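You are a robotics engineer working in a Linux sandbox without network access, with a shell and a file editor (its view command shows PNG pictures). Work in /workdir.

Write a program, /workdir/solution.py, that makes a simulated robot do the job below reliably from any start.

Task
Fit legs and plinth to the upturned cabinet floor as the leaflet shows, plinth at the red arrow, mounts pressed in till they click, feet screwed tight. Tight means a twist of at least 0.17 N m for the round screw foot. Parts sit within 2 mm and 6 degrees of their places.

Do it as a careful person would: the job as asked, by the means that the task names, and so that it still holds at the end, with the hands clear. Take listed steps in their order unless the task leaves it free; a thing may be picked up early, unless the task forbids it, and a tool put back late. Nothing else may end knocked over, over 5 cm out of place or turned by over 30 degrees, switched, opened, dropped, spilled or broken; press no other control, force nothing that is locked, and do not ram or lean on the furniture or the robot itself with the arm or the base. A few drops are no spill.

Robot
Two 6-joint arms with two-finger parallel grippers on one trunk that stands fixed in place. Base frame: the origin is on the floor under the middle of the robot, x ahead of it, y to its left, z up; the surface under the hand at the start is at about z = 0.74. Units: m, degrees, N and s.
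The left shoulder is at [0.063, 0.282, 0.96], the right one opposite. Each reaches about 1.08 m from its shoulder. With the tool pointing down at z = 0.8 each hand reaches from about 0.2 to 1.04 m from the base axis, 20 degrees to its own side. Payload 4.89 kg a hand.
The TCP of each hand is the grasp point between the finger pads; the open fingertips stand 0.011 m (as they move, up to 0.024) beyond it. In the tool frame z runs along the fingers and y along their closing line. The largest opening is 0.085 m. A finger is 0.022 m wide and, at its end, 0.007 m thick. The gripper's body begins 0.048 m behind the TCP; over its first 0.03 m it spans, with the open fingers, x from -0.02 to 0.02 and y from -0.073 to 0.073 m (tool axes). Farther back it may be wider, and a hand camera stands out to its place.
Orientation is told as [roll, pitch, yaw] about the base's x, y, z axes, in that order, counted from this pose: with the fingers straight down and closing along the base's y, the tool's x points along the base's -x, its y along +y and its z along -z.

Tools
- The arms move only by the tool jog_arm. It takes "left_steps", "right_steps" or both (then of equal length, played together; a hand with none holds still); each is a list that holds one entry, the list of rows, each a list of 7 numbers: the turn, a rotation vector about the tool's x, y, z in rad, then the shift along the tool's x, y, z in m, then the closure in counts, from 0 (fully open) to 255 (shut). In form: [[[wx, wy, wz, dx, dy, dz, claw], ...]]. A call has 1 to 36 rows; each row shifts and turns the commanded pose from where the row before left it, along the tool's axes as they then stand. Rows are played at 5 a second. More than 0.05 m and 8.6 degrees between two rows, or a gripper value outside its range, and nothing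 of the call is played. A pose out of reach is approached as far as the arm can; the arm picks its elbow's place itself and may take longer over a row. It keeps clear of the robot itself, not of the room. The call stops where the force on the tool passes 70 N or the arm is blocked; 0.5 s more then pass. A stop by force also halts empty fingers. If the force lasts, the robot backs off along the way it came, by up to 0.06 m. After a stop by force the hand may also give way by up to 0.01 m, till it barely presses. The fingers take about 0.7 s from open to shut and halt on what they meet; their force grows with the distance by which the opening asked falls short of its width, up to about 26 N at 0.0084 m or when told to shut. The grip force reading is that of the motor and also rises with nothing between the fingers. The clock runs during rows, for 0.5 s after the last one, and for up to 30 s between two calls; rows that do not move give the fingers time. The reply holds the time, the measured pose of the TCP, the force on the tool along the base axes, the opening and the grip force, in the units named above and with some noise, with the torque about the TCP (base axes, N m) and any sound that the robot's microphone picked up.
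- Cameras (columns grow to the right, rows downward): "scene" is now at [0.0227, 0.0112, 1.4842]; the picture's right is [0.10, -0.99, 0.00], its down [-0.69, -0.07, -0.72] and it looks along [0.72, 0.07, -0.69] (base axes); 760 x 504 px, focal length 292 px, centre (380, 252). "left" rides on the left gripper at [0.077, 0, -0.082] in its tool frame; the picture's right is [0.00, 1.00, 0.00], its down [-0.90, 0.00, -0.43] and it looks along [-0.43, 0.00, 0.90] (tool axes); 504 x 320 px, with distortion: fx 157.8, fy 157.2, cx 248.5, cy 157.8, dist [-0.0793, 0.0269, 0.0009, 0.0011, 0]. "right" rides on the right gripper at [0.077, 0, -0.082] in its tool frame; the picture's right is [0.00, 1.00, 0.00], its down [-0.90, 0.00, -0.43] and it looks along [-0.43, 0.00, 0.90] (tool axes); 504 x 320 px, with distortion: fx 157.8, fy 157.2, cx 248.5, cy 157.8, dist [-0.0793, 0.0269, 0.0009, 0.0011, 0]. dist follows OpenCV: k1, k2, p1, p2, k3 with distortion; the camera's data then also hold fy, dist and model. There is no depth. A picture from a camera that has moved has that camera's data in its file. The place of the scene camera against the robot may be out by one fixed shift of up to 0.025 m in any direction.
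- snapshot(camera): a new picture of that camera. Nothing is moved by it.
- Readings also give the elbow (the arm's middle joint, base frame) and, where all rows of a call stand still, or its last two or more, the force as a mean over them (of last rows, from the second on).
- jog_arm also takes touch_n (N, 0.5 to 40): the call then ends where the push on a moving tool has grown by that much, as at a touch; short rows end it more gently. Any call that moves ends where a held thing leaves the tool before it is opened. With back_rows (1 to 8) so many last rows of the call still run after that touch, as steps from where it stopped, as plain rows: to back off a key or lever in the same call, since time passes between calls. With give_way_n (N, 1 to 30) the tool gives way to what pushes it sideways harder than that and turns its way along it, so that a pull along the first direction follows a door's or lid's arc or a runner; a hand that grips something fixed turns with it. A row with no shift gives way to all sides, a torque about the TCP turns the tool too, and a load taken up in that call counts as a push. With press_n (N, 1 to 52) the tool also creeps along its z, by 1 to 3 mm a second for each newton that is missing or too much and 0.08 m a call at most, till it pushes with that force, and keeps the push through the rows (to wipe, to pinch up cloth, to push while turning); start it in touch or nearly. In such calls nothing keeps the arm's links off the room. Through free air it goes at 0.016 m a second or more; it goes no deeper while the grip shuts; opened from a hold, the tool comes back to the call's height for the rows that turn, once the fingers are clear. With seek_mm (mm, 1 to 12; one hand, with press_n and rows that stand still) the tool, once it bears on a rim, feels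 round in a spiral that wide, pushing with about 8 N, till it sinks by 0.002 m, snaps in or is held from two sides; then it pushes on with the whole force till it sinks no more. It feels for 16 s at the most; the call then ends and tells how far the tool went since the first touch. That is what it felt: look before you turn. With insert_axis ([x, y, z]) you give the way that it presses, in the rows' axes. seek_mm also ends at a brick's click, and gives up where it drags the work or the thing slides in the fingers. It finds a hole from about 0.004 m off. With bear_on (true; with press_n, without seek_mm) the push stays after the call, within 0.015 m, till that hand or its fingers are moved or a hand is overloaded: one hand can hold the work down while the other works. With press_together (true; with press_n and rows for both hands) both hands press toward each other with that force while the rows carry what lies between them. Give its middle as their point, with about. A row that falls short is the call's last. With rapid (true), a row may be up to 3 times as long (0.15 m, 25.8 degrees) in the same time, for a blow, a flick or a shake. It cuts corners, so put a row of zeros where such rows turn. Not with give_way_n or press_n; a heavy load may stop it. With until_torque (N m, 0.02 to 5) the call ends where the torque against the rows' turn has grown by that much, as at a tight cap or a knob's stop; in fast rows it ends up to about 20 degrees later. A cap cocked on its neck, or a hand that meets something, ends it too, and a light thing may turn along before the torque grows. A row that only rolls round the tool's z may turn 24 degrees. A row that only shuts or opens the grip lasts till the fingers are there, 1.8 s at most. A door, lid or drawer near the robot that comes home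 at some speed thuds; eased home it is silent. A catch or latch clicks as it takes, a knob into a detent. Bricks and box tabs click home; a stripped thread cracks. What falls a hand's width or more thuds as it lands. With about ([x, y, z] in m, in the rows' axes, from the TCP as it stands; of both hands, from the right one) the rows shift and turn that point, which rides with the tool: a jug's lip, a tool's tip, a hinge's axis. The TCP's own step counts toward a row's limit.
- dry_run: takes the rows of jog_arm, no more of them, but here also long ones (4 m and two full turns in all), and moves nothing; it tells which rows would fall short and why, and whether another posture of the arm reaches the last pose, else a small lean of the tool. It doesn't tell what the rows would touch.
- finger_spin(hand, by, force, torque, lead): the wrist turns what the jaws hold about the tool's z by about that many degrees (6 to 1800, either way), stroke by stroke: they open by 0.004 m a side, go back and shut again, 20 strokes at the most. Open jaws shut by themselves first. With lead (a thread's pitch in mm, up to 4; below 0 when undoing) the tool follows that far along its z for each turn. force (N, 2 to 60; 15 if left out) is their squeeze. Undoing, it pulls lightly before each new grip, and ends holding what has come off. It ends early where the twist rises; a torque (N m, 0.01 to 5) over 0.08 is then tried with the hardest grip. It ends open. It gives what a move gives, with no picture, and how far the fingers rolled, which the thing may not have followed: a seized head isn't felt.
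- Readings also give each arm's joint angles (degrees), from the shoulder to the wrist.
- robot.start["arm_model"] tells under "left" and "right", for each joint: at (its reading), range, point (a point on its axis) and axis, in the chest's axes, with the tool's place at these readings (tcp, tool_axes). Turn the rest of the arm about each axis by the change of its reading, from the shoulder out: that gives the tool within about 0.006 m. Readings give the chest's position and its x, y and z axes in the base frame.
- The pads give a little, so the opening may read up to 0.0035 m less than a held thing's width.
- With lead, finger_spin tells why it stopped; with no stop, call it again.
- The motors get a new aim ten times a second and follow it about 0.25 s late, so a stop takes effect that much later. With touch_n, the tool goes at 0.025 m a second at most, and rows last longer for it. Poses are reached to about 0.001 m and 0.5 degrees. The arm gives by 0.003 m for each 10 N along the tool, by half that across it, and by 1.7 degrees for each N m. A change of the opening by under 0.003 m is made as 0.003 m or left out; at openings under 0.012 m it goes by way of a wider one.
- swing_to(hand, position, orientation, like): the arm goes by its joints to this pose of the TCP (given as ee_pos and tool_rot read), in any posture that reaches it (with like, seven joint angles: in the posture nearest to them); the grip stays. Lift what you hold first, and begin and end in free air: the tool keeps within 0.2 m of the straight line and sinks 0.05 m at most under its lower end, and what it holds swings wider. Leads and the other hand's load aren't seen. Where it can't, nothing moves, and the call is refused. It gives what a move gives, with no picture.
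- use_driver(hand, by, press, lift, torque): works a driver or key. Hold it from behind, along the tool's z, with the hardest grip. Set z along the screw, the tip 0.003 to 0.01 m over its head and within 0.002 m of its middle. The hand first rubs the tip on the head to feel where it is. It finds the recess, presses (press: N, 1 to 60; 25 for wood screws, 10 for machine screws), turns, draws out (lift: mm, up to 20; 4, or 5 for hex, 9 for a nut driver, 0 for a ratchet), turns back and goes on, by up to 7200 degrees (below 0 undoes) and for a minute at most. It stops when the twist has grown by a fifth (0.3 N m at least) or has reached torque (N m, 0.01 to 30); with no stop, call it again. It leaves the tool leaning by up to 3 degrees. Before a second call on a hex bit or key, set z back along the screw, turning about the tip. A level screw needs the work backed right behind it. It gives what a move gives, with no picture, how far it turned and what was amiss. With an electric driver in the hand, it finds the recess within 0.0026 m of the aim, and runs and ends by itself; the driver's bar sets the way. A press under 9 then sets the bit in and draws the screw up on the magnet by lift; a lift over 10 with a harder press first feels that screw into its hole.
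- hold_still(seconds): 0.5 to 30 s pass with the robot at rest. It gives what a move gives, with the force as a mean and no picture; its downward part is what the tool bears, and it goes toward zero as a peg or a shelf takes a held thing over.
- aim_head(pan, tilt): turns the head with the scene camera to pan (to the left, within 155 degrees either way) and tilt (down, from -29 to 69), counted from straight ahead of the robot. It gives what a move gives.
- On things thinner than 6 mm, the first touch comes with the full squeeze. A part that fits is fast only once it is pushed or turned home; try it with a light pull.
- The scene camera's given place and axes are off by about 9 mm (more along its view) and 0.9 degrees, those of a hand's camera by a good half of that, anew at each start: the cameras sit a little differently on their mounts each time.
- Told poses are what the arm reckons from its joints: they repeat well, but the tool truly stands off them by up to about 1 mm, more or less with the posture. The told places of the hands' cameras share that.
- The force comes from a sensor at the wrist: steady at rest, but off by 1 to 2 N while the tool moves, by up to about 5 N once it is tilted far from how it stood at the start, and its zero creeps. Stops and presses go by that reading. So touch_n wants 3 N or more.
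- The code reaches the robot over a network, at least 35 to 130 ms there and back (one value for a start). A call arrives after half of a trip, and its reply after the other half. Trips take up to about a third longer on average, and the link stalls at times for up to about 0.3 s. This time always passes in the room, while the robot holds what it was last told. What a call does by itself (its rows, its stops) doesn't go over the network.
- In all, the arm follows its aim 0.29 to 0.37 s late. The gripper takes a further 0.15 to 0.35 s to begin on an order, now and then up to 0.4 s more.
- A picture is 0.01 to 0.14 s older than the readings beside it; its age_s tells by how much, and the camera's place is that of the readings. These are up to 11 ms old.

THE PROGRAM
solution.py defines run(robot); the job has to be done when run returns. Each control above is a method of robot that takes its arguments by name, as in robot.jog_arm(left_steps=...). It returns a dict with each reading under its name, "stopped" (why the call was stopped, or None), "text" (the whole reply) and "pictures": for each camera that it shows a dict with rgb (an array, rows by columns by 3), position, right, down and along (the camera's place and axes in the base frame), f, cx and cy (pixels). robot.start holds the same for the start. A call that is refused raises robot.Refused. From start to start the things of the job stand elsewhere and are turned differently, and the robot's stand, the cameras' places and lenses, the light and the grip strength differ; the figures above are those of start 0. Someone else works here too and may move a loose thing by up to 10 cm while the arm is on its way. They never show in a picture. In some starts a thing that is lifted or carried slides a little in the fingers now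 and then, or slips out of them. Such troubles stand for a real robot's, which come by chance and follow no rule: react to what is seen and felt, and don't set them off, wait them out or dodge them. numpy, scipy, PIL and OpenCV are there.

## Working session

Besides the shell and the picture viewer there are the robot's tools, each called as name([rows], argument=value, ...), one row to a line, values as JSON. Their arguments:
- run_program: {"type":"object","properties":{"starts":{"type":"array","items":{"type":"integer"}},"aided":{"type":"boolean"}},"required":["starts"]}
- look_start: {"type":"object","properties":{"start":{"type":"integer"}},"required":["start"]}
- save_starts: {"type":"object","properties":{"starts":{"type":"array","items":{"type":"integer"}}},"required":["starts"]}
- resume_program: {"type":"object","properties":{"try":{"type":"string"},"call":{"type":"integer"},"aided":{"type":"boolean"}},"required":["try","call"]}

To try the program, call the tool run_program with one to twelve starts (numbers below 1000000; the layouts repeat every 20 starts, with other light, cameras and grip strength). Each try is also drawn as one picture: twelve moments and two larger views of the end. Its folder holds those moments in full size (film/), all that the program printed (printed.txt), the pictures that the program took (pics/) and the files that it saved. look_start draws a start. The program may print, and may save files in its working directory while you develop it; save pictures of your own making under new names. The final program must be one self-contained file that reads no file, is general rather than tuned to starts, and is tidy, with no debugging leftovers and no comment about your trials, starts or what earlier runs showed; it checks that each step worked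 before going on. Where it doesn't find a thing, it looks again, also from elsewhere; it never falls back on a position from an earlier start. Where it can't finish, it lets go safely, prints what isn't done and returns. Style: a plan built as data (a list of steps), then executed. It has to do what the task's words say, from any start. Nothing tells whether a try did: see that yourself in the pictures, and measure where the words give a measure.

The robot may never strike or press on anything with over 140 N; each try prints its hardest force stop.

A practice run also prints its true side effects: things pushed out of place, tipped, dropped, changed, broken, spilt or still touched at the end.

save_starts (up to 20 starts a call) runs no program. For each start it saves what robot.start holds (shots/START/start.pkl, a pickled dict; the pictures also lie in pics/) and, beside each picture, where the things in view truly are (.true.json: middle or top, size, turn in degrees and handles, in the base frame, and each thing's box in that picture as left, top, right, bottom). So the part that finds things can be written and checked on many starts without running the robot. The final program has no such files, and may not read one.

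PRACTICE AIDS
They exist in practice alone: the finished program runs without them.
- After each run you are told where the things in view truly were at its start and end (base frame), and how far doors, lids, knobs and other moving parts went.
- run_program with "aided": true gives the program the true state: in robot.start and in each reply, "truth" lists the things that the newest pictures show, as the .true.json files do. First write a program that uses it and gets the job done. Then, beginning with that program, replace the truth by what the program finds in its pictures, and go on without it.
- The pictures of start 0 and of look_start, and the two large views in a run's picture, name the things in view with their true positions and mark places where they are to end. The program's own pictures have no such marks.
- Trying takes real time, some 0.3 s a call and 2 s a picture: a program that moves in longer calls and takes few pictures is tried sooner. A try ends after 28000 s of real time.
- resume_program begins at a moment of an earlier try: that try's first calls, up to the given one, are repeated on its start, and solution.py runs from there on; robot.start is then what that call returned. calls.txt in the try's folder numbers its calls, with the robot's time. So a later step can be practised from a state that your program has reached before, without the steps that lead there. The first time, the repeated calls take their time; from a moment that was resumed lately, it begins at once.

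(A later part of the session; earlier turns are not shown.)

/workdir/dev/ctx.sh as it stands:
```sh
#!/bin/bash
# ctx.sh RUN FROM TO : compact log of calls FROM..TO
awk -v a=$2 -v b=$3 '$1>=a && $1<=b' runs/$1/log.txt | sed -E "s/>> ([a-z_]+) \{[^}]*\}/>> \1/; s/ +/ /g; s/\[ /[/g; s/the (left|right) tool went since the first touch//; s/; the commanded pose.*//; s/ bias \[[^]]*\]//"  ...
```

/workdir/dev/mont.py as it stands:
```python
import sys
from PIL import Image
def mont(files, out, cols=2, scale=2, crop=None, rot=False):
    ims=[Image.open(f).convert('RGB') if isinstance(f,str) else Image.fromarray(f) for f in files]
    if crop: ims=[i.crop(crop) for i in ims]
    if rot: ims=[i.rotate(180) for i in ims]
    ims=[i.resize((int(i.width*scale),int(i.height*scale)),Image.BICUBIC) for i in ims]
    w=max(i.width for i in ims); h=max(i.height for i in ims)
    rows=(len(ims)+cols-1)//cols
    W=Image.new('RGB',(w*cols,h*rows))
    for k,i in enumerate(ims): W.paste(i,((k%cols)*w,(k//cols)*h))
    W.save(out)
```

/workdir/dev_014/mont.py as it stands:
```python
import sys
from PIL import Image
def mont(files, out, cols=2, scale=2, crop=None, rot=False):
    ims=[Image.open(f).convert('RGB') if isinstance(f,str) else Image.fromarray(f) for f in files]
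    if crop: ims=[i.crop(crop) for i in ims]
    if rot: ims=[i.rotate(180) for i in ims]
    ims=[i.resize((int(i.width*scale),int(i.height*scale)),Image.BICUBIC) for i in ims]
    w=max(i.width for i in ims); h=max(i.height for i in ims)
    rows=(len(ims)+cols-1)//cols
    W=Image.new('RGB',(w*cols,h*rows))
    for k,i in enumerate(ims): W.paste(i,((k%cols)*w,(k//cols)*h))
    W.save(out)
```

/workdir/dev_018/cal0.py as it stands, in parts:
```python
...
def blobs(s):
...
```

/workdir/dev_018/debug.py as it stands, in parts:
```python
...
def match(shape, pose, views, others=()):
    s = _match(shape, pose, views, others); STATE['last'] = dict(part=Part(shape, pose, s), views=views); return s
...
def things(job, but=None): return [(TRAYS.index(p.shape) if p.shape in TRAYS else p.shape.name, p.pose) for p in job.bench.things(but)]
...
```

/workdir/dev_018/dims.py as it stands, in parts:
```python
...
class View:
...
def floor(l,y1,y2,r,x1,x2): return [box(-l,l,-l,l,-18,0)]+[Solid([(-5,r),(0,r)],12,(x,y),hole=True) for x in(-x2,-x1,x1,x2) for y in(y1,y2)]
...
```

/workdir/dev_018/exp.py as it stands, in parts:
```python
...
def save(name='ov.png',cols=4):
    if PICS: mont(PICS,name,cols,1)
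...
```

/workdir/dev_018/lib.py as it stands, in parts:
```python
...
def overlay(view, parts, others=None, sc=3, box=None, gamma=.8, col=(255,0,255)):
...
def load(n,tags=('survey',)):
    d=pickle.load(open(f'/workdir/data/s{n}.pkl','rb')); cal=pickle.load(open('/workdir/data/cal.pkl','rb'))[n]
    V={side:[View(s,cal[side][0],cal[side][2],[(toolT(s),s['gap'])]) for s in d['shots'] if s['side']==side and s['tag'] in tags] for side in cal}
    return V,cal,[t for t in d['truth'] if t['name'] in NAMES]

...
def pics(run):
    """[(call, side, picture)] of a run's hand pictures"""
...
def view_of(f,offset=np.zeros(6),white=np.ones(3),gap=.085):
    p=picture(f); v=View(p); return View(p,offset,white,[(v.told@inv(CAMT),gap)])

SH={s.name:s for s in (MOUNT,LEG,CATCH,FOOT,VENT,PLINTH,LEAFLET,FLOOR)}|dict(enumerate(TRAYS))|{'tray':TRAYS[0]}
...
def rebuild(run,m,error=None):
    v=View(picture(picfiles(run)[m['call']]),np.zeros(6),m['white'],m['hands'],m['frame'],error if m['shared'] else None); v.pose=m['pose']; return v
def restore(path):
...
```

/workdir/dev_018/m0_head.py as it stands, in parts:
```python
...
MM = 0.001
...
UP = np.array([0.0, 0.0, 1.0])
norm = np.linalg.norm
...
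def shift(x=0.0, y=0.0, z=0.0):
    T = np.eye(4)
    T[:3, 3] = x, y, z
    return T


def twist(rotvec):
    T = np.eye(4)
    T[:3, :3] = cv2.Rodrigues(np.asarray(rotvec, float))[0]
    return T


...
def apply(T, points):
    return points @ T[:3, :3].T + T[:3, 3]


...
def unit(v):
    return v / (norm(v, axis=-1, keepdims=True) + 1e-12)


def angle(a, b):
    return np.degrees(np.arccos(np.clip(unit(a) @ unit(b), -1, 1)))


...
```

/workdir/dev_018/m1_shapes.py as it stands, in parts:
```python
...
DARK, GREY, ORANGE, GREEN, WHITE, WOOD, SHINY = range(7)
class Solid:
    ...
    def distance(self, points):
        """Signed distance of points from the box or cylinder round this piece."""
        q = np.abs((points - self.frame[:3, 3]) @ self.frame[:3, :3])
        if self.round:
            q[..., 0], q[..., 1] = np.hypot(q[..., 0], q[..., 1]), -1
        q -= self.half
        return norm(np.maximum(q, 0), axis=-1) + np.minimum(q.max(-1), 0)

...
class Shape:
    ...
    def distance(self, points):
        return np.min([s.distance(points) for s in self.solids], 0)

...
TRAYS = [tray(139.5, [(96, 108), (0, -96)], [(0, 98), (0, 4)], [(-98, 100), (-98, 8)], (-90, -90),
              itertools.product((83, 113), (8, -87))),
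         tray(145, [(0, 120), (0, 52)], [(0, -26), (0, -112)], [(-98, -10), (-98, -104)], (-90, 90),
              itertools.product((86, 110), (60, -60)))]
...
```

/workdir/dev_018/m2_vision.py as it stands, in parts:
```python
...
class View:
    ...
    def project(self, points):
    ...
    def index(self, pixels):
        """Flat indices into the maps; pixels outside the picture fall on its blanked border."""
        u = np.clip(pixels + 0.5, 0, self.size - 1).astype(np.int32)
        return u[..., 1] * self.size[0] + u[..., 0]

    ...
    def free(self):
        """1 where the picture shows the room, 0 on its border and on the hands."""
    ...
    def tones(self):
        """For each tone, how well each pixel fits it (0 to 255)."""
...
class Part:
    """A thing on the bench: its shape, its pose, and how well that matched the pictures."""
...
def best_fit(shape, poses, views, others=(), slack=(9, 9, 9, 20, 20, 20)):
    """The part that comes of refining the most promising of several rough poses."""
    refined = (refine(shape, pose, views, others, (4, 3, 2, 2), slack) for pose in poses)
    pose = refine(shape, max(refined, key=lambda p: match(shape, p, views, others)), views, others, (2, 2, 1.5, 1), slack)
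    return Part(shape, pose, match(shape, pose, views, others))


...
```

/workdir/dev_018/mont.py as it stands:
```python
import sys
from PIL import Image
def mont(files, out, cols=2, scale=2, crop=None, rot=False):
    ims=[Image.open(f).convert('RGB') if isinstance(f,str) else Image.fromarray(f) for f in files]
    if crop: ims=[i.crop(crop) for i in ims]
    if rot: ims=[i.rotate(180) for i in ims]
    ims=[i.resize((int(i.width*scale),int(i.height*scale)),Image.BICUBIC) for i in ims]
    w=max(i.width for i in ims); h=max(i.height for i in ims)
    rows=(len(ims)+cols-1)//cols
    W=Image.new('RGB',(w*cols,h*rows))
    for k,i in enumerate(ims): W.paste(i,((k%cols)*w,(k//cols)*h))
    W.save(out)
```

```bash
cd /workdir; cat > /tmp/b.py <<'E'
from lib import *
R=[x for x in pickle.load(open('/workdir/data/insp.pkl','rb')) if x[2] and x[0].startswith('018')]
def righted(shape,pose):
    up=pose[2,:3]
    k=np.abs(up).argmax(); a=pose[:3,k]*np.sign(up[k])
    m=apply(pose,shape.middle)
    return shift(*m)@twist(unit(np.cross(a,UP))*np.radians(angle(a,UP)))@shift(*-m)@pose, angle(a,UP)
for sh in ('mount','leg','catch','plinth','vent'):
  print(sh, len([1 for x in R if x[1]['shape']==sh]))
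  for run,r,t in R:
    if r['shape']!=sh: continue
    V,O,S=[rebuild(run,m) for m in r['views']],[Part(SH[n],p) for n,p in r['things']],SH[sh]
    p,ang=righted(S,r['after'])
    tilt=angle(r['after'][:3,2],UP)
    if ang>25: 
        if abs(tilt-t['tilt'])>3: print('  far',run,r['call'],'%.1f'%tilt,t['tilt'])
        continue
    if ang<2 and abs(tilt-t['tilt'])<2: continue
    s=best_fit(S,[p],V,O,(9,9,9,.3,.3,20))
    print('  ',run,r['call'],'truth',t['tilt'],'free %.1f %.2f'%(tilt,match(S,r['after'],V,O)),(Part(S,r['after']).middle-t['centre'])*1e3,'level %.1f %.2f'%(angle(s.pose[:3,2],UP),s.score),(s.middle-t['centre'])*1e3)
E
time dev/py /tmp/b.py; grep -m1 update runs/018_start129/log.txt;  grep update runs/018_start129/log.txt | sed -n 2p; for s in 120 121 122 123 124 125 128; do grep -m1 update runs/018_start$s/log.txt | sed 's/.*missing/missing/'; done
```

```text
mount 33
   018_start120 184 truth 15 free 14.7 0.65 [ 1.4 -1.1 -0.5] level 0.3 0.40 [ 3.9 -4.1 -4. ]
   018_start120 230 truth 96 free 94.9 0.51 [ 1.5 -1.  -0.9] level 90.6 0.39 [ 0.9 -0.4 -2.2]
   018_start121 126 truth 13 free 13.1 0.72 [ 1.1  0.7 -0.3] level 0.2 0.37 [ 1.7  0.7 -0.3]
   018_start121 225 truth 96 free 98.5 0.52 [1.4 0.7 0.3] level 90.5 0.41 [-0.2  1.3 -2. ]
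   018_start122 133 truth 1 free 2.3 0.61 [1.1 1.1 0.9] level 0.5 0.59 [1.4 1.1 1. ]
   018_start122 233 truth 96 free 101.9 0.47 [3.3 0.4 2. ] level 89.8 0.32 [2.  1.1 1.8]
   018_start123 242 truth 96 free 95.0 0.62 [ 1.6 -1.4 -0.3] level 90.7 0.45 [ 1.2 -1.3 -3. ]
   018_start129 495 truth 96 free 97.6 0.50 [-1.  -0.1 -0.8] level 90.3 0.31 [-0.3 -0.1 -0.6]
leg 35
   018_start122 361 truth 2 free 2.3 0.58 [1.5 1.4 1.1] level 0.9 0.54 [1.7 0.8 0.9]
   018_start123 373 truth 2 free 2.0 0.69 [ 1.3 -1.2  0.4] level 1.2 0.67 [ 1.5 -1.1  0.6]
   018_start125 441 truth 2 free 2.1 0.57 [-2.  -0.7  0.6] level 0.6 0.54 [-1.4 -0.5  0.6]
catch 16
   018_start121 579 truth 10 free 10.7 0.50 [0.6 1.2 0.3] level 0.5 0.38 [-0.8  1.3  2.2]
   018_start123 634 truth 0 free 2.4 0.48 [ 0.6 -0.9 -0.1] level 0.2 0.48 [ 0.5 -0.9  0.2]
   018_start124 736 truth 15 free 16.5 0.52 [-0.3 -0.2 -0.2] level 0.3 0.30 [0.1 0.2 1.9]
plinth 6
   018_start122 1230 truth 3 free 3.3 0.69 [ 1.   0.5 -0. ] level 2.6 0.67 [0.8 0.7 0.2]
vent 6
   018_start124 1281 truth 7 free 6.6 0.46 [-0.6  0.4 -0.1] level 1.2 0.31 [-0.1  0.9 -0.1]
   018_start125 1269 truth 8 free 7.2 0.42 [-0.8  0.5 -0.4] level 0.4 0.32 [ 1.   1.2 -1.1]
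  72   91.0    update [('plinth', 0.68, 845, -331), ('vent', 0.36, 871, 250), ('mount', 0.63, 651, -447), ('mount', 0.58, 620, 400), ('mount', 0.58, 645, -353), ('foot', 0.53, 805, 447), ('leg', 0.51, 773, 194), ('leg', 0.5, 1001, 333), ('catch', 0.49, 637, -254), ('leg', 0.46, 736, -217), ('foot', 0.45, 789, -457), ('leg', 0.45, 779, -293), ('foot', 0.43, 744, -363), ('foot', 0.39, 808, 305), ('catch', 0.36, 673, 200)] missing ['mount']
 307  484.7        update [('plinth', 0.68, 845, -331), ('vent', 0.36, 871, 250), ('foot', 0.53, 805, 447), ('leg', 0.51, 773, 194), ('leg', 0.5, 1001, 333), ('catch', 0.49, 637, -254), ('leg', 0.46, 736, -217), ('foot', 0.45, 789, -457), ('leg', 0.45, 779, -293), ('foot', 0.43, 744, -363), ('foot', 0.39, 808, 305), ('catch', 0.36, 673, 200), ('mount', 0.47, 603, 329)] missing []
missing []
missing []
missing ['plinth']
missing []
missing []
missing []
missing []
real	0m4.626s
user	0m4.152s
sys	0m0.205s
```

```bash
cd /workdir; dev/ctx.sh 018_start122 1040 1215 240;  dev/ctx.sh 018_start124 1205 1290 240; dev/ctx.sh 018_start125 195 380 240
```

```text
1041 1846.8 took [-0.2 0.4 -0.7] [0.2 -0.1 -0.2] F [-0.4 1. 0.8] T [-0.14 -0.06 -0.05] gap 50.8 want 50.8
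1043 1856.7 stroke left span 330 free 2050 turned 330 F0 [-0.4 1. 0.8] F [-0.7 -0.3 0. ] T [-0.12 -0.02 -0.02] gap 50.8 twist -0.02 lean 7 
1049 1879.6 stroke left span 330 free 1720 turned 330 F0 [-0.3 1.3 -0.3] F [-3.3 0.9 0.7] T [-0.28 -0.01 -0.04] gap 50.4 twist -0.04 lean 7 
1055 1902.8 stroke left span 330 free 1390 turned 330 F0 [-0.7 1. 2.5] F [-0.8 0.3 0.7] T [-0.24 0.03 -0.04] gap 51.2 twist -0.04 lean 7 
1061 1926.2 stroke left span 330 free 1060 turned 330 F0 [-2. 0.9 -0.3] F [-1.1 -0.6 0.3] T [-0.13 -0.01 -0.02] gap 50.8 twist -0.02 lean 7 
1067 1949.3 stroke left span 330 free 730 turned 330 F0 [-1. 1.9 -0.3] F [-0.6 1. 0.1] T [-0.3 0.03 -0.03] gap 50.8 twist -0.03 lean 7 
1073 1972.5 stroke left span 330 free 400 turned 330 F0 [-0.7 1. 0.1] F [-1.3 0.4 -0.6] T [-0.18 -0.08 -0.03] gap 51.2 twist -0.03 lean 7 
1081 1998.8 >> jog_arm ['heard: pop']
1082 2000.0 >> hold_still ['heard: snap']
1085 2003.2 >> jog_arm ['heard: pop']
1086 2004.3 >> hold_still ['heard: snap']
1091 2009.4 >> jog_arm ['heard: pop']
1092 2010.6 >> hold_still ['heard: snap']
1095 2013.6 >> jog_arm ['heard: pop']
1102 2021.0 stroke left span 330 free 70 turned 190 F0 [-0.1 1.2 0.5] F [-7.5 3.7 23.4] T [-0.42 0.43 0.31] gap 50.4 twist 0.30 lean 7 0.04 0.15 0.17 0.19 0.23 0.26 0.25 0.27 0.19 0.18 0.21 0.30
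1106 2027.8 !! fit a mount has sprung out
1106 2027.8 RECOVER
1124 2050.6 follow True 5 0.92 [-0.3 0.7 0. ] [0. 0. 0.]
1124 2050.6 PRESS_MOUNTS
1127 2062.4 >> jog_arm ['heard: snap']
1127 2062.4 push [-0. -0. -50.] 38 short 31.6 F [-0.1 1.4 2. ] T [-0.17 -0.02 -0.02] gap 10.0 
1128 2063.3 FIT foot 1 setbacks 2
1130 2064.5 confirm 0.57 1 [-0.1 0.4 -0. ] [0.8 -2.4 0.4] err [0.6 1. -0.3] tilt 2.5/0 yaw 156/-153.0
1130 2064.5 SCREW
1134 2074.3 follow True 1 0.64 [-0. 0.5 -0. ] [0. 0. 0.]
1134 2074.3 take, last match 0.64 err [1.9 1. 0. ] tilt 0.0/0 yaw 176/176.0
1140 2083.1 took [-0.3 -0.1 -0.8] [0.2 -0. 0.1] F [-2.2 1.5 2. ] T [-0.15 -0.26 -0.04] gap 50.8 want 50.8
1144 2087.5 stroke left span 330 free -110 turned 4 F0 [-2.2 1.5 2. ] F [-2.2 1. 3.4] T [-0.09 -0.08 0.4 ] gap 50.8 twist 0.40 lean 15 0.07 0.40
1148 2094.6 FIT plinth 1 setbacks 0
1148 2094.6 SURVEY
1219 2065.9 gauge 0.66 [0.3 0.5 -0. ] [0.1 0.1 0.2] gap 16.1 z 1003 err [-0.3 -0.3 0. ] tilt 40.1/40 yaw -0/-1.0
1223 2072.8 seat 0.76 floor [-0.1 0.5 0. ] -0.6 host [-0. 0.1 0. ] -0.0 tool right [623.7 -15.8 884.2] [0. -0.2 86.2] err [-0.1 -0. 0.2] tilt 0.2/0 yaw -94/-94.0
1224 2074.4 !! insert the arm did not get to its place
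1224 2074.4 RECOVER
1227 2078.6 push [0. 0. 30.] 15 short 0.0 F [1.2 0.1 -2.2] T [-0.03 0.17 0.01] gap 16.1 [0.5 0.5 94.3] [0.1 0.1 0.5]
1245 2104.4 follow True 5 0.90 [-0.3 0.6 0. ] [0. 0. 0.5]
1245 2104.4 FIT plinth 1 setbacks 1
1260 2134.0 gauge 0.64 [1.3 -0.2 5.3] [0.4 -0.2 -0. ] gap 16.1 z 1002 err [0.3 -0.2 0.1] tilt 40.4/40 yaw -20/-20.0
1264 2140.5 seat 0.72 floor [0.5 0.5 0. ] -0.5 host [-0. 0.1 0. ] -0.0 tool right [622.9 -14.4 889. ] [0.5 -0. 86. ] err [0.1 0. -0.4] tilt 0.1/1 yaw -94/-94.0
1269 2150.8 push [-0. -0. -33.1] 4 short 6.0 F [0.2 0.1 -2.2] T [-0.04 0.07 0.01] gap 16.1 [0.6 -0.4 -0.1] [-0. -0. 0.4]
1269 2150.8 inserted
1273 2155.9 confirm 0.74 1 [-0. 0. 0.3] [0.1 -0.1 -0. ] err [0.4 0.6 0.7] tilt 0.2/0 yaw -94/-94.0
1273 2155.9 FIT vent 1 setbacks 0
1273 2155.9 choose left [877.4 315.2 753.5] [2. -6. 157.7] 0.38 (0, -126, 54)
1281 2171.1 inspect 0.46 [877.2 314.5 753. ] [2.2 -6.3 157.6] moved 0.8 err [-0.6 0.4 -0.1] tilt 6.6/7 yaw 158/157.0
1281 2171.1 grasp [0. 0. 38.2] [0. 0. 0.] tool [881.6 314.3 791. ] [-2.2 6.3 -22.4] gap 33
1286 2177.8 take, last match 0.45 err [-0.5 0.4 -0.2] tilt 6.7/7 yaw 158/157.0
 210 336.4 gauge 0.32 [-0.2 0.2 1. ] [0.3 0. 0.4] gap 41.7 z 914 err [-3.2 3.2 3. ] tilt 50.5/50 yaw -90/-90.0
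 214 346.1 seat 0.72 floor [0. -0.5 0. ] -0.1 host [0. 0. 0.] -0.0 tool left [824.6 128.6 851.4] [0.3 7.1 1.6] err [3. -0.2 3.6] tilt 0.1/5 yaw 91/92.0
 219 353.3 push [-0. -0. -26.6] 8 short 25.2 F [0.1 0. 0.1] T [0.02 -0.04 0. ] gap 41.7 [0.2 0.3 14.6] [0.2 0. -0.1]
 220 370.5 >> jog_arm [': [0.0028, 0.0026, 0.0001]']
 221 371.8 push [0. 0. 11.7] 14 short 0.0 F [-0.1 0. -0.8] T [0. 0. 0.01] gap 41.7 [1. -3.4 23.6] [0.1 0.1 -1. ]
 221 371.8 !! insert the mount does not go in
 221 371.8 RECOVER
 223 374.9 push [0. 0. 30.] 15 short 0.0 F [-0.3 -0.3 -0.3] T [0.04 -0.02 -0.01] gap 41.7 [1.2 -3.2 54.8] [0. 0.1 -1. ]
 248 409.7 follow True 5 0.90 [-0.3 -0.4 0. ] [0. 0. -0.1]
 248 409.7 FIT mount 2 setbacks 1
 265 439.3 gauge 0.38 [3. 0.1 5. ] [-0.5 5.4 -0.7] gap 41.7 z 915 err [0.2 -1.2 -1.1] tilt 50.3/50 yaw -69/-69.0
 269 448.2 seat 0.73 floor [-0.2 0.4 0. ] 0.0 host [0. -0. 0.] -0.0 tool left [659.6 -72.2 857. ] [-0.1 1.6 0.8] err [0.1 0. -0.7] tilt 0.1/1 yaw 91/91.0
 274 456.4 push [-0. -0. -25.2] 8 short 17.5 F [-0.3 -0.5 1.3] T [0.05 -0.08 0.04] gap 41.7 [-0.3 -0.2 8.2] [-0.1 -0.1 -0. ]
 275 459.6 >> jog_arm [': [0.0009, 0.0005, -0.0081]', 'stopped in row 2 (left hand): it sank and bears again, or is held from two sides
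 276 463.3 >> jog_arm ['heard: snap']
 276 463.3 push [-0. -0. -30.7] 38 short 29.0 F [-1. 0.2 2.2] T [0.07 -0.19 -0.02] gap 41.7 [0.4 -1.4 -1.7] [-0. -0.1 -0. ]
 276 463.3 inserted
 278 467.6 FIT mount 1 setbacks 0
 278 467.6 choose left [589.8 479.5 760. ] [55.6 0.2 -106.8] 0.48 (-98, 92, 1.2)
 285 479.0 inspect 0.59 [589.8 479.4 759.9] [55.3 -0.6 -108. ] moved 0.1 err [-1.3 -0.9 0.6] tilt 55.3/53 yaw -108/72.0
 285 479.0 grasp [0. 8.6 29.9] [0. -30. -90.] tool [571.1 485.7 784.1] [0.6 25.3 162.3] gap 54
 290 487.8 take, last match 0.60 err [-1.3 -0.8 0.6] tilt 55.6/53 yaw -108/72.0
 296 496.3 took [0.2 -0.3 -0.5] [0. 0.3 -0. ] F [0.2 -0.7 0.6] T [0.11 0.07 0.05] gap 41.7 want 42.8
 313 527.1 gauge 0.42 [0.3 -0.1 -0.2] [1. -1.1 -0.3] gap 41.7 z 917 err [0. 1.5 0.8] tilt 56.6/55 yaw 90/-91.0
 317 533.2 seat 0.78 floor [0.9 -0.1 0. ] 0.0 host [0. -0. 0.] -0.0 tool left [814.9 127.6 853.6] [0.9 -29.1 1.2] err [-1.2 -0.9 6.9] tilt 0.3/4 yaw 91/-88.0
 322 540.4 push [-0. -0. -27.4] 8 short 28.4 F [-0.3 -0.9 1. ] T [0.11 0.04 0.06] gap 41.7 [-0.6 0.1 17. ] [0.2 0.2 0. ]
 323 552.0 >> jog_arm [': [0.0022, 0.0026, -0.0009]', 'stopped in row 2 (left hand): it sank and bears again, or is held from two sides
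 324 553.5 push [0. 0. 18.2] 14 short 0.0 F [-0.3 -0.8 0. ] T [0.1 0.01 0.03] gap 41.7 [1.9 -1.7 25.7] [0.5 0.2 -0.2]
 324 553.5 !! insert the mount does not go in
 324 553.5 RECOVER
 326 556.6 push [0. 0. 30.] 15 short 0.0 F [-0.8 -0.7 0.1] T [0.1 -0.07 0.02] gap 41.7 [1.3 -1.7 56.1] [0.5 0.2 -0.2]
 348 586.9 follow True 5 0.88 [0.7 1.4 0. ] [0. 0. 0.1]
 348 586.9 FIT mount 1 setbacks 1
 366 615.3 gauge 0.42 [2.3 0.2 8.5] [-1. -3. -0.1] gap 41.7 z 915 err [0.4 -1.1 -0.5] tilt 54.4/54 yaw -69/110.0
 370 623.9 seat 0.76 floor [0.3 0.2 0. ] 0.1 host [0.1 -0. 0. ] -0.0 tool left [815.9 128.1 861.3] [0.4 -25.9 0.8] err [0.2 -0.4 -0.4] tilt 0.2/1 yaw 91/-89.0
 375 633.0 push [-0. -0. -26.1] 8 short 10.7 F [1.1 -0.8 2.3] T [0.11 0. 0.05] gap 41.7 [0.1 -0.9 0.6] [-0. 0.2 0.4]
 376 637.8 >> jog_arm ['heard: snap']
 376 637.8 push [-0. -0. -31.2] 38 short 26.9 F [-1. -0.6 4.1] T [0.13 -0.36 0.03] gap 41.7 [0.1 -2.1 -3.5] [-1.2 0.3 0.5]
 376 637.8 inserted
 378 641.9 FIT leg 4 setbacks 0
 378 641.9 choose left [680.6 271.5 768.4] [0.1 0.4 58.5] 0.50 (-98, 92, 27.3)
```

```bash
cd /workdir; grep -E '!!|SEARCH|SURVEY|update|FIT|left the tool|inspect' runs/018_start128/log.txt | awk '$1>1050' | cut -c1-260; for s in 120 121 122 123 124 125 128; do grep stroke runs/018_start$s/log.txt | grep -v -E "span ([0-9]+) free [0-9-]+ turned \1 " | sed -E 's/ +/ /g; s/T \[[^]]*\] //' | cut -c1-200; done
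```

```text
1092 1952.6  FIT foot 1 setbacks 0
1092 1952.6      SURVEY
1163 2047.1        update [('vent', 0.41, 871, 249), ('plinth', 0.72, 867, -339)] missing ['foot']
1163 2047.1      !! fetch no foot is to be found
1181 2072.7  FIT foot 1 setbacks 1
1181 2072.7      SURVEY
1251 2165.1        update [('vent', 0.41, 871, 249), ('plinth', 0.72, 867, -339)] missing ['foot']
1251 2165.1      !! fetch no foot is to be found
1269 2189.5  FIT foot 1 setbacks 2
1269 2189.5      SURVEY
1344 2289.0        update [('vent', 0.41, 871, 249), ('plinth', 0.72, 867, -339)] missing ['foot']
1344 2289.0      !! fetch no foot is to be found
1363 2314.9  FIT foot 1 setbacks 3
1363 2314.9      SURVEY
1437 2412.8        update [('vent', 0.41, 871, 249), ('plinth', 0.72, 867, -339)] missing ['foot']
1437 2412.8      !! fetch no foot is to be found
1455 2438.7  FIT foot 1 setbacks 4
1455 2438.7      SURVEY
1529 2536.3        update [('vent', 0.41, 871, 249), ('plinth', 0.72, 867, -339), ('foot', 0.26, 595, -66)] missing []
1536 2550.1        !! inspect the foot is not where it seemed to be
1556 2575.3    SEARCH
1569 2592.4      update [('vent', 0.41, 871, 249), ('plinth', 0.72, 867, -339), ('foot', 0.63, 807, -101)] missing []
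1569 2592.4  FIT foot 1 setbacks 5
1576 2605.8      inspect 0.75 [ 806.3 -102.   761.5] [-0.1  3.4 -0.3] moved 23.1 err [ -2.1  -0.  -22.8] tilt 3.4/180 yaw -0/-58.0
1611 2666.7      !! insert the foot does not go in
1639 2721.4    SEARCH
1652 2739.5      update [('vent', 0.41, 871, 249), ('plinth', 0.72, 867, -339)] missing ['foot']
1652 2739.5  FIT foot 1 setbacks 6
1652 2739.5      SURVEY
1732 2844.9        update [('vent', 0.41, 871, 249), ('plinth', 0.72, 867, -339), ('foot', 0.6, 708, -327)] missing []
1739 2859.0      inspect 0.66 [ 708.  -327.3  750.9] [-0.2  3.1  1.5] moved 23.6 err [ -2.3   0.7 -22.4] tilt 3.2/180 yaw 2/-139.0
1777 2920.4      !! insert the foot does not go in
1781 2926.1      >> jog_arm {} ['heard: thud', 'stopped in row 8 (right hand): the held thing left the tool; the commanded pose is now the measured one']
1781 2926.1      !! travel the foot slipped out of the fingers
1782 2931.4      !! travel the foot slipped out of the fingers
1800 2955.0    SEARCH
1813 2972.5      update [('vent', 0.41, 871, 249), ('plinth', 0.72, 867, -339)] missing ['foot']
 692 1245.0 stroke right span 330 free 70 turned 177 F0 [-1. 0.2 -0.4] F [-0.6 2.5 -0.7] gap 50.9 twist 0.30 lean 0 0.00 0.13 0.22 0.24 0.26 0.28 0.30
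 796 1454.1 stroke left span 330 free 70 turned 175 F0 [0.1 0.7 0. ] F [-0.9 3. 3.1] gap 49.9 twist 0.31 lean 0 0.03 0.19 0.23 0.24 0.27 0.28 0.30 0.31
 934 1766.2 stroke left span 160 free -30 turned 89 F0 [-0.2 0.8 0.9] F [-0.6 1.4 17.6] gap 50.6 twist 0.32 lean 7 0.01 0.06 0.13 0.16 0.19 0.20 0.23 0.25 0.25 0.28 0.29 0.32
1131 2176.4 stroke right span 100 free -50 turned 64 F0 [ 0.2 -1. 0.9] F [-3.9 -1.5 9.5] gap 50.9 twist 0.33 lean 15 0.03 0.07 0.13 0.16 0.18 0.22 0.25 0.27 0.27 0.33
 714 1185.5 stroke right span 340 free 10 turned 118 F0 [0.3 0.2 1.1] F [2.8 1.7 2. ] gap 50.4 twist 0.31 lean 1 0.00 0.20 0.22 0.25 0.26 0.26 0.28 0.31
 814 1384.9 stroke left span 340 free 10 turned 117 F0 [ 0.2 -0.4 2.5] F [ 1.8 -2.6 1.5] gap 50.7 twist 0.31 lean 1 0.09 0.25 0.26 0.26 0.31
 915 1573.7 stroke right span 330 free 70 turned 177 F0 [1.1 0. 0.9] F [0.1 1.7 4.9] gap 50.4 twist 0.31 lean 0 -0.01 0.20 0.22 0.25 0.27 0.27 0.30 0.31
1021 1772.7 stroke left span 330 free 70 turned 184 F0 [ 0.2 -0.4 -0.1] F [-0.3 -2.7 2.5] gap 50.7 twist 0.33 lean 1 0.04 0.25 0.25 0.27 0.27 0.29 0.33
 701 1232.0 stroke right span 330 free 70 turned 180 F0 [ 0.7 -0.7 0. ] F [ 0.7 -3.3 0.1] gap 50.8 twist 0.31 lean 0 0.02 0.18 0.21 0.22 0.23 0.27 0.27 0.30 0.31
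 815 1452.3 stroke left span 330 free 70 turned 188 F0 [-0.3 -2.3 -0.1] F [-2.9 -1.3 1.7] gap 50.8 twist 0.45 lean 0 -0.00 0.15 0.18 0.20 0.21 0.23 0.26 0.26 0.27 0.28 0.28 0.26 0.45
 921 1657.0 stroke right span 330 free 70 turned 180 F0 [ 0.5 -0.5 0.1] F [ 0.6 -2.9 2.3] gap 50.0 twist 0.30 lean 1 0.00 0.20 0.22 0.24 0.26 0.28 0.29 0.29 0.30
1102 2021.0 stroke left span 330 free 70 turned 190 F0 [-0.1 1.2 0.5] F [-7.5 3.7 23.4] gap 50.4 twist 0.30 lean 7 0.04 0.15 0.17 0.19 0.23 0.26 0.25 0.27 0.19 0.18 0.21 0.30
1144 2087.5 stroke left span 330 free -110 turned 4 F0 [-2.2 1.5 2. ] F [-2.2 1. 3.4] gap 50.8 twist 0.40 lean 15 0.07 0.40
 777 1347.7 stroke right span 340 free 10 turned 126 F0 [0.4 0.8 0.4] F [2.4 0.5 3.9] gap 50.3 twist 0.62 lean 0 0.01 0.21 0.24 0.25 0.26 0.28 0.28 0.27 0.26 0.28 0.62
 883 1561.0 stroke left span 330 free 70 turned 178 F0 [-1. -0.1 -0.1] F [-1.8 0.2 2.3] gap 50.3 twist 0.33 lean 0 0.01 0.18 0.20 0.21 0.25 0.26 0.28 0.29 0.33
1024 1840.8 stroke right span 110 free 620 turned 130 F0 [3.4 0. 1.7] F [ 5.3 4.2 -0.6] gap 50.8 twist 0.04 lean 22 0.01 0.04 0.04 0.04 0.04 0.03 0.04 0.03 0.03 0.03 0.04 0.04 0.01 0.02
1070 1935.9 stroke right span 110 free -60 turned 53 F0 [ 2.1 -1.4 2.1] F [-0.4 2.3 -0.8] gap 51.2 twist 0.31 lean 22 0.08 0.12 0.17 0.16 0.21 0.25 0.23 0.26 0.27 0.29 0.31
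1223 2282.4 stroke left span 110 free -40 turned 67 F0 [ 0. -0.7 1.8] F [ 1.1 0.3 -1. ] gap 50.8 twist 0.31 lean 30 0.11 0.09 0.16 0.19 0.27 0.21 0.23 0.31
 869 1419.1 stroke right span 330 free 70 turned 176 F0 [1.6 0. 0.5] F [ 0.5 -1.9 2.9] gap 50.7 twist 0.30 lean 0 0.04 0.21 0.24 0.25 0.27 0.30
 970 1616.3 stroke left span 330 free 70 turned 180 F0 [-0.4 0.7 1.4] F [1.8 1. 2. ] gap 50.7 twist 0.32 lean 0 0.06 0.23 0.24 0.25 0.27 0.30 0.30 0.32
1072 1806.2 stroke right span 340 free 10 turned 116 F0 [ 1. 0. -0.2] F [-1. -0.9 2.5] gap 50.4 twist 0.30 lean 0 0.04 0.23 0.26 0.27 0.27 0.29 0.30
1178 2006.0 stroke left span 330 free 70 turned 181 F0 [-0.3 1.2 -1.8] F [1.7 1.3 1.6] gap 50.4 twist 0.32 lean 0 0.01 0.18 0.19 0.24 0.23 0.27 0.26 0.28 0.29 0.32
 817 1365.2 stroke left span 340 free 10 turned 120 F0 [0.1 0.7 3.6] F [1.6 3.4 3.1] gap 50.7 twist 0.30 lean 0 0.02 0.16 0.20 0.24 0.26 0.27 0.30
 921 1556.8 stroke right span 330 free 70 turned 176 F0 [ 0.2 -1.4 0.1] F [ 1.3 -1.4 2.1] gap 50.7 twist 0.32 lean 0 0.01 0.19 0.20 0.23 0.24 0.25 0.26 0.29 0.32
1073 1819.8 stroke left span 330 free 70 turned 176 F0 [-0.1 0.5 1.1] F [2.3 1.7 3. ] gap 50.7 twist 0.30 lean 1 0.04 0.19 0.22 0.22 0.26 0.28 0.29 0.30
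1205 2067.9 stroke left span 330 free 70 turned 181 F0 [-0.6 0.5 3.8] F [3.3 2.9 3.2] gap 50.4 twist 0.31 lean 1 0.02 0.18 0.21 0.22 0.26 0.29 0.29 0.31
 812 1414.1 stroke right span 330 free 70 turned 179 F0 [-0.2 -0.1 -0.2] F [0.5 0.6 2.3] gap 50.3 twist 0.31 lean 0 0.03 0.22 0.22 0.26 0.25 0.28 0.29 0.31
 985 1741.1 stroke left span 330 free 70 turned 177 F0 [-0.4 0.5 -0.3] F [ 3.2 -0.1 1.5] gap 50.3 twist 0.32 lean 0 0.03 0.21 0.22 0.24 0.25 0.27 0.29 0.32
1088 1946.0 stroke right span 330 free 70 turned 180 F0 [ 0.1 0.1 -0.6] F [-0.8 0.2 2.4] gap 50.7 twist 0.31 lean 0 0.04 0.22 0.25 0.25 0.27 0.28 0.30 0.31
```

```bash
cd /workdir; cat >> dev/lib.py <<'E'
def views_between(run,J,a,b):
    out=[]
    for c,s,f in pics(run):
        if a<=c<=b and s in('left','right'):
            arm=J.arms[s=='right']; v=view_of(f); w=View(v.picture,arm.offset,arm.white,v.hands,shift(*-arm.bias)); w.side=s; w.call=c; out.append(w)
    return out
E
cat > /tmp/a.py <<'E'
from lib import *
run='018_start128'
J=restore(run+'/state_1092'); B=J.bench
V=views_between(run,J,1092,1163)
true=np.array([.807,-.101,.778])
for side,sg in (('left',1),('right',-1)):
    W=[v for v in V if v.side==side]
    c=B.floor.pose[:2,3]+(0.02,0.32*sg)
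    for tone in (DARK,GREY):
        S=blobs(W,tone,c,(.38,.36)); S2=[s for s in S if all(p.shape in TRAYS or p.distance(s) > 6 * MM for p in B.things())]
        print(side,tone,len(S),len(S2),[(k,s*1e3,[ (p.shape.name,round(p.distance(s)*1e3)) for p in B.things() if p.distance(s)<.012]) for k,s in enumerate(S) if norm((s-true)[:2])<.04])
ims=[]
for v in V:
    c=np.round(v.project(true)); w=100
    if v.free[v.index(c)]: 
        im=overlay(v,[],(),2.5,(c[0]-w/2,c[1]-w/2,w,w)); cv2.putText(im,'%d %d'%(v.call,v.tones[DARK][v.index(c)]),(3,16),0,.55,(255,0,0),2); ims.append(im)
while len(ims)%6: ims.append(ims[0]*0)
Image.fromarray(np.vstack([np.hstack(ims[k:k+6]) for k in range(0,len(ims),6)])).save('/tmp/a.jpg',quality=88)
E
dev/py /tmp/a.py
```

```text
left 0 28 23 [(1, array([799.5, -79.7, 770. ]), [('floor', 10)])]
left 1 50 46 [(11, array([819.5, -79.7, 770. ]), [('floor', 10)])]
right 0 32 26 [(0, array([ 804.5, -104.7,  770. ]), [('floor', 10)])]
right 1 51 48 []
```

View /tmp/a.jpg

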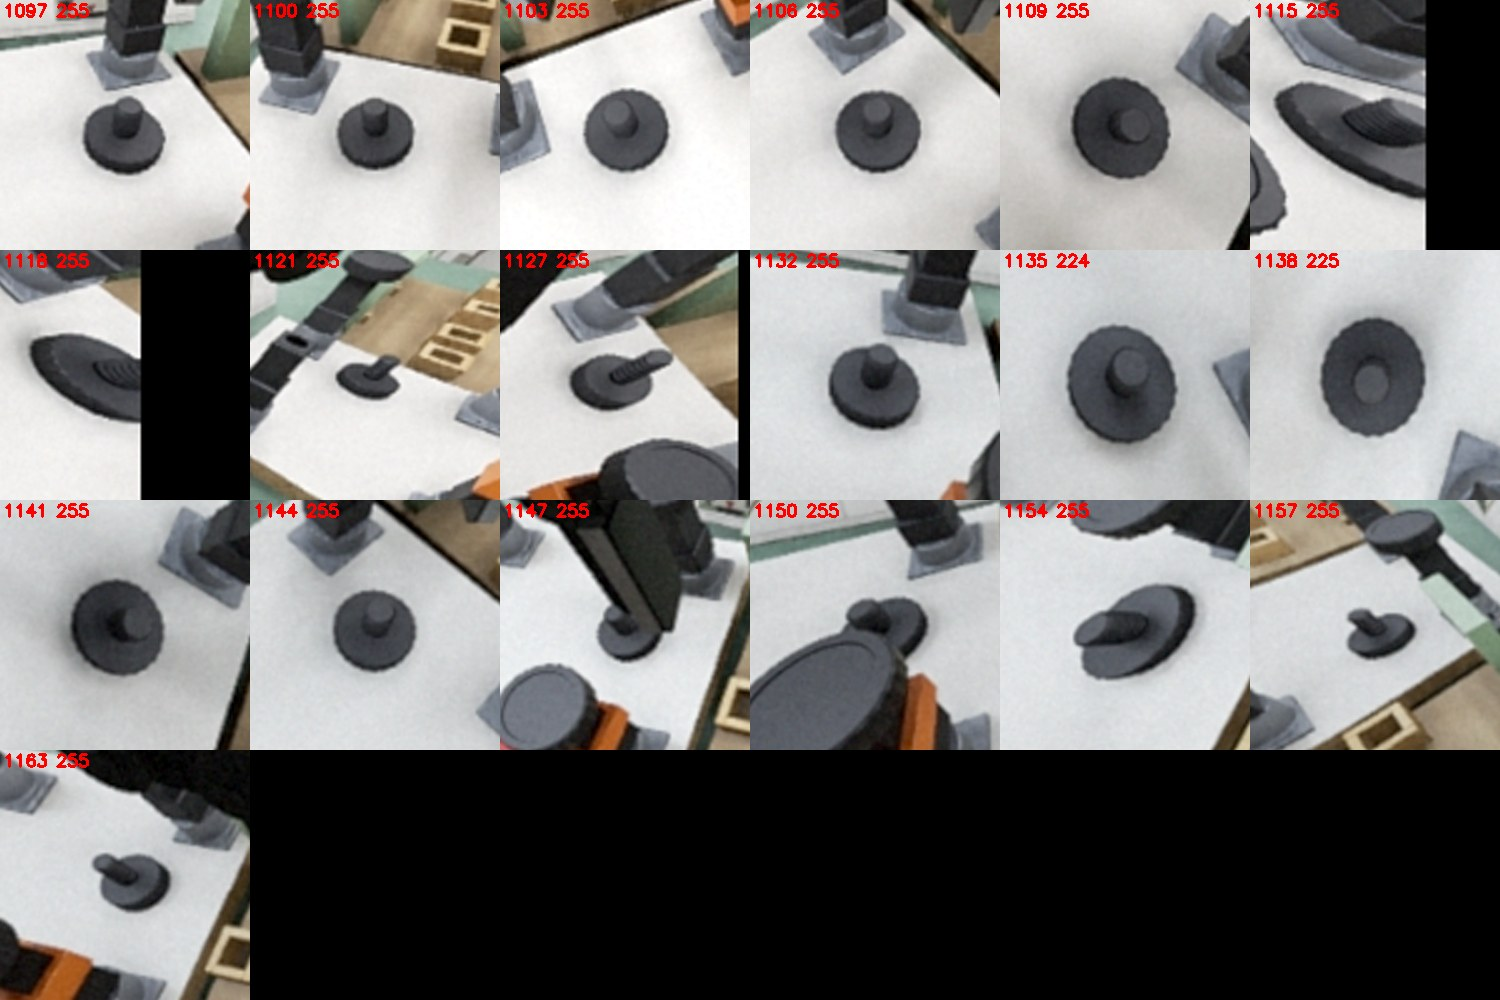

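```bash
cd /workdir; grep -E '!!|SEARCH|SURVEY|update|FIT|left the tool|thud|RECOVER|PUT' runs/018_start128/log.txt | awk '$1<1050' | sed -E "s/ +/ /g; s/update .*missing/update missing/" | cut -c1-200; dev/ctx.sh 018_start128 1770 1815;  dev/ctx.sh 018_start124 445 560 200
```

```text
 71 86.9 update missing []
 71 86.9 FIT mount 4 setbacks 0
 119 213.4 FIT mount 3 setbacks 0
 171 309.3 FIT mount 2 setbacks 0
 224 401.7 FIT mount 1 setbacks 0
 264 469.7 >> jog_arm {'touch_n': 9} ['stopped in row 1 (left hand): the held thing left the tool; the commanded pose is now the measured one']
 264 469.7 !! travel the mount slipped out of the fingers
 264 469.7 RECOVER
 283 494.4 SEARCH
 297 514.2 update missing []
 297 514.2 FIT mount 1 setbacks 1
 343 607.2 FIT leg 4 setbacks 0
 389 683.5 FIT leg 3 setbacks 0
 433 756.1 FIT leg 2 setbacks 0
 484 840.9 FIT leg 1 setbacks 0
 504 872.3 >> jog_arm {} ['heard: thud', 'stopped in row 10 (left hand): the held thing left the tool; the commanded pose is now the measured one']
 504 872.3 !! travel the leg slipped out of the fingers
 504 872.3 RECOVER
 522 895.5 SEARCH
 535 912.0 update missing []
 535 912.0 FIT leg 1 setbacks 1
 612 1051.0 FIT catch 2 setbacks 0
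 658 1127.7 FIT catch 1 setbacks 0
 710 1214.3 FIT foot 4 setbacks 0
 816 1420.7 FIT foot 3 setbacks 0
 853 1491.7 >> jog_arm {} ['heard: thud', 'stopped in row 31 (left hand): the held thing left the tool; the commanded pose is now the measured one']
 853 1491.7 !! travel the arm did not get through: stopped in row 31 (left hand): the held thing left the tool; the commanded pose is now the measured one
 853 1491.7 RECOVER
 871 1515.5 SEARCH
 885 1537.0 update missing ['foot']
 885 1537.0 FIT foot 3 setbacks 1
 989 1748.0 FIT foot 2 setbacks 0
1770 2906.4 seat 0.55 floor [0.2 0.1 0. ] 0.1 host [-0.8 0.1 0. ] -0.3 tool right [876.6 54.2 945.7] [-1.8 -19.9 90.3] err [-0.8 -0.1 -23. ] tilt 0.1/179 yaw 81/-59.0
1776 2917.9 push [-0. -0. -25.] 8 short 0.0 F [-0.6 1. -1.9] T [-0.06 -0.09 -0.02] gap 50.3 [-1. -0.3 2.2] [0. 0.1 0.1]
1777 2920.4 push [0. 0. 35.8] 14 short 0.0 F [-0.3 1.5 -2.3] T [-0.11 -0.04 -0.02] gap 50.3 [-0.9 -0.5 37.9] [0. 0.1 0.1]
1777 2920.4 !! insert the foot does not go in
1777 2920.4 RECOVER
1781 2926.1 >> jog_arm ['heard: thud', 'stopped in row 8 (right hand): the held thing left the tool
1781 2926.1 !! travel the foot slipped out of the fingers
1781 2926.1 PUT_DOWN
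1782 2931.4 !! travel the foot slipped out of the fingers
1782 2931.4 RECOVER
1800 2955.0 follow True 5 0.85 [-0.4 0.2 0. ] [0. 0. 0.1]
1800 2955.0 SEARCH
1813 2972.5 update [('vent', 0.41, 871, 249), ('plinth', 0.72, 867, -339)] missing ['foot']
1814 2976.3 END wall 4208
 450 740.2 took [-0.2 -0.2 0.4] [0.1 -0.3 0.3] F [-4.4 3.4 1.1] T [-0.55 0.01 0.27] gap 28.1 want 27.8
 454 750.9 >> jog_arm ['stopped in row 9 (right hand): the held thing left the tool
 454 750.9 !! travel the leg slipped out of the fingers
 454 750.9 RECOVER
 472 772.9 follow True 5 0.85 [-0.4 -0. 0. ] [0. 0. 0.1]
 472 772.9 SEARCH
 486 793.8 update [('plinth', 0.71, 816, -345), ('vent', 0.38, 879, 315), ('foot', 0.62, 752, 287), ('foot', 0.59, 713, -369), ('foot', 0.58, 750, -469), ('foot', 0.58, 770, 396), ('catch', 0.54, 580,
 486 793.8 FIT leg 1 setbacks 1
 486 793.8 choose right [782.4 43.1 776.9] [90.1 -0.7 17.6] 0.63 (-98, -78, 27.3)
 494 808.9 inspect 0.66 [782.5 43.1 777.1] [89.4 -1.1 17. ] moved 0.5 err [-0.5 0.4 0.3] tilt 89.4/90 yaw 17/-73.0
 494 808.9 grasp [0. 15.8 15.2] [0. -75. -90.] tool [786.6 28.5 793. ] [1.1 14.4 -72.7] gap 44
 499 815.8 take, last match 0.67 err [-0.6 0.3 0.3] tilt 89.5/90 yaw 17/-73.0
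 505 824.3 took [0.4 -0.2 -0.5] [0.2 0.2 0.2] F [0. 1.3 1.5] T [-0.22 -0.02 -0.02] gap 34.1 want 33.4
 520 845.4 gauge 0.67 [-3.2 0.4 13.2] [-0.5 2. -0. ] gap 34.1 z 908 err [0. 0.1 0.1] tilt 81.4/81 yaw -110/-93.0
 520 845.4 HAND_OVER
 524 854.9 take, last match 0.67 err [-675.5 117.4 -780.9] tilt 103.0/0 yaw 90/-94.0
 530 862.6 took [-0.2 -0.7 -1.1] [0.5 -0.4 -0.1] F [1.2 4.2 1.6] T [-0.27 -0.16 0.19] gap 28.1 want 27.8
 535 873.9 >> jog_arm ['stopped in row 11 (left hand): the held thing left the tool
 535 873.9 !! travel the leg slipped out of the fingers
 535 873.9 RECOVER
 553 895.6 follow True 5 0.87 [0.1 0.2 0. ] [0. 0. 0.6]
 553 895.6 SEARCH
```

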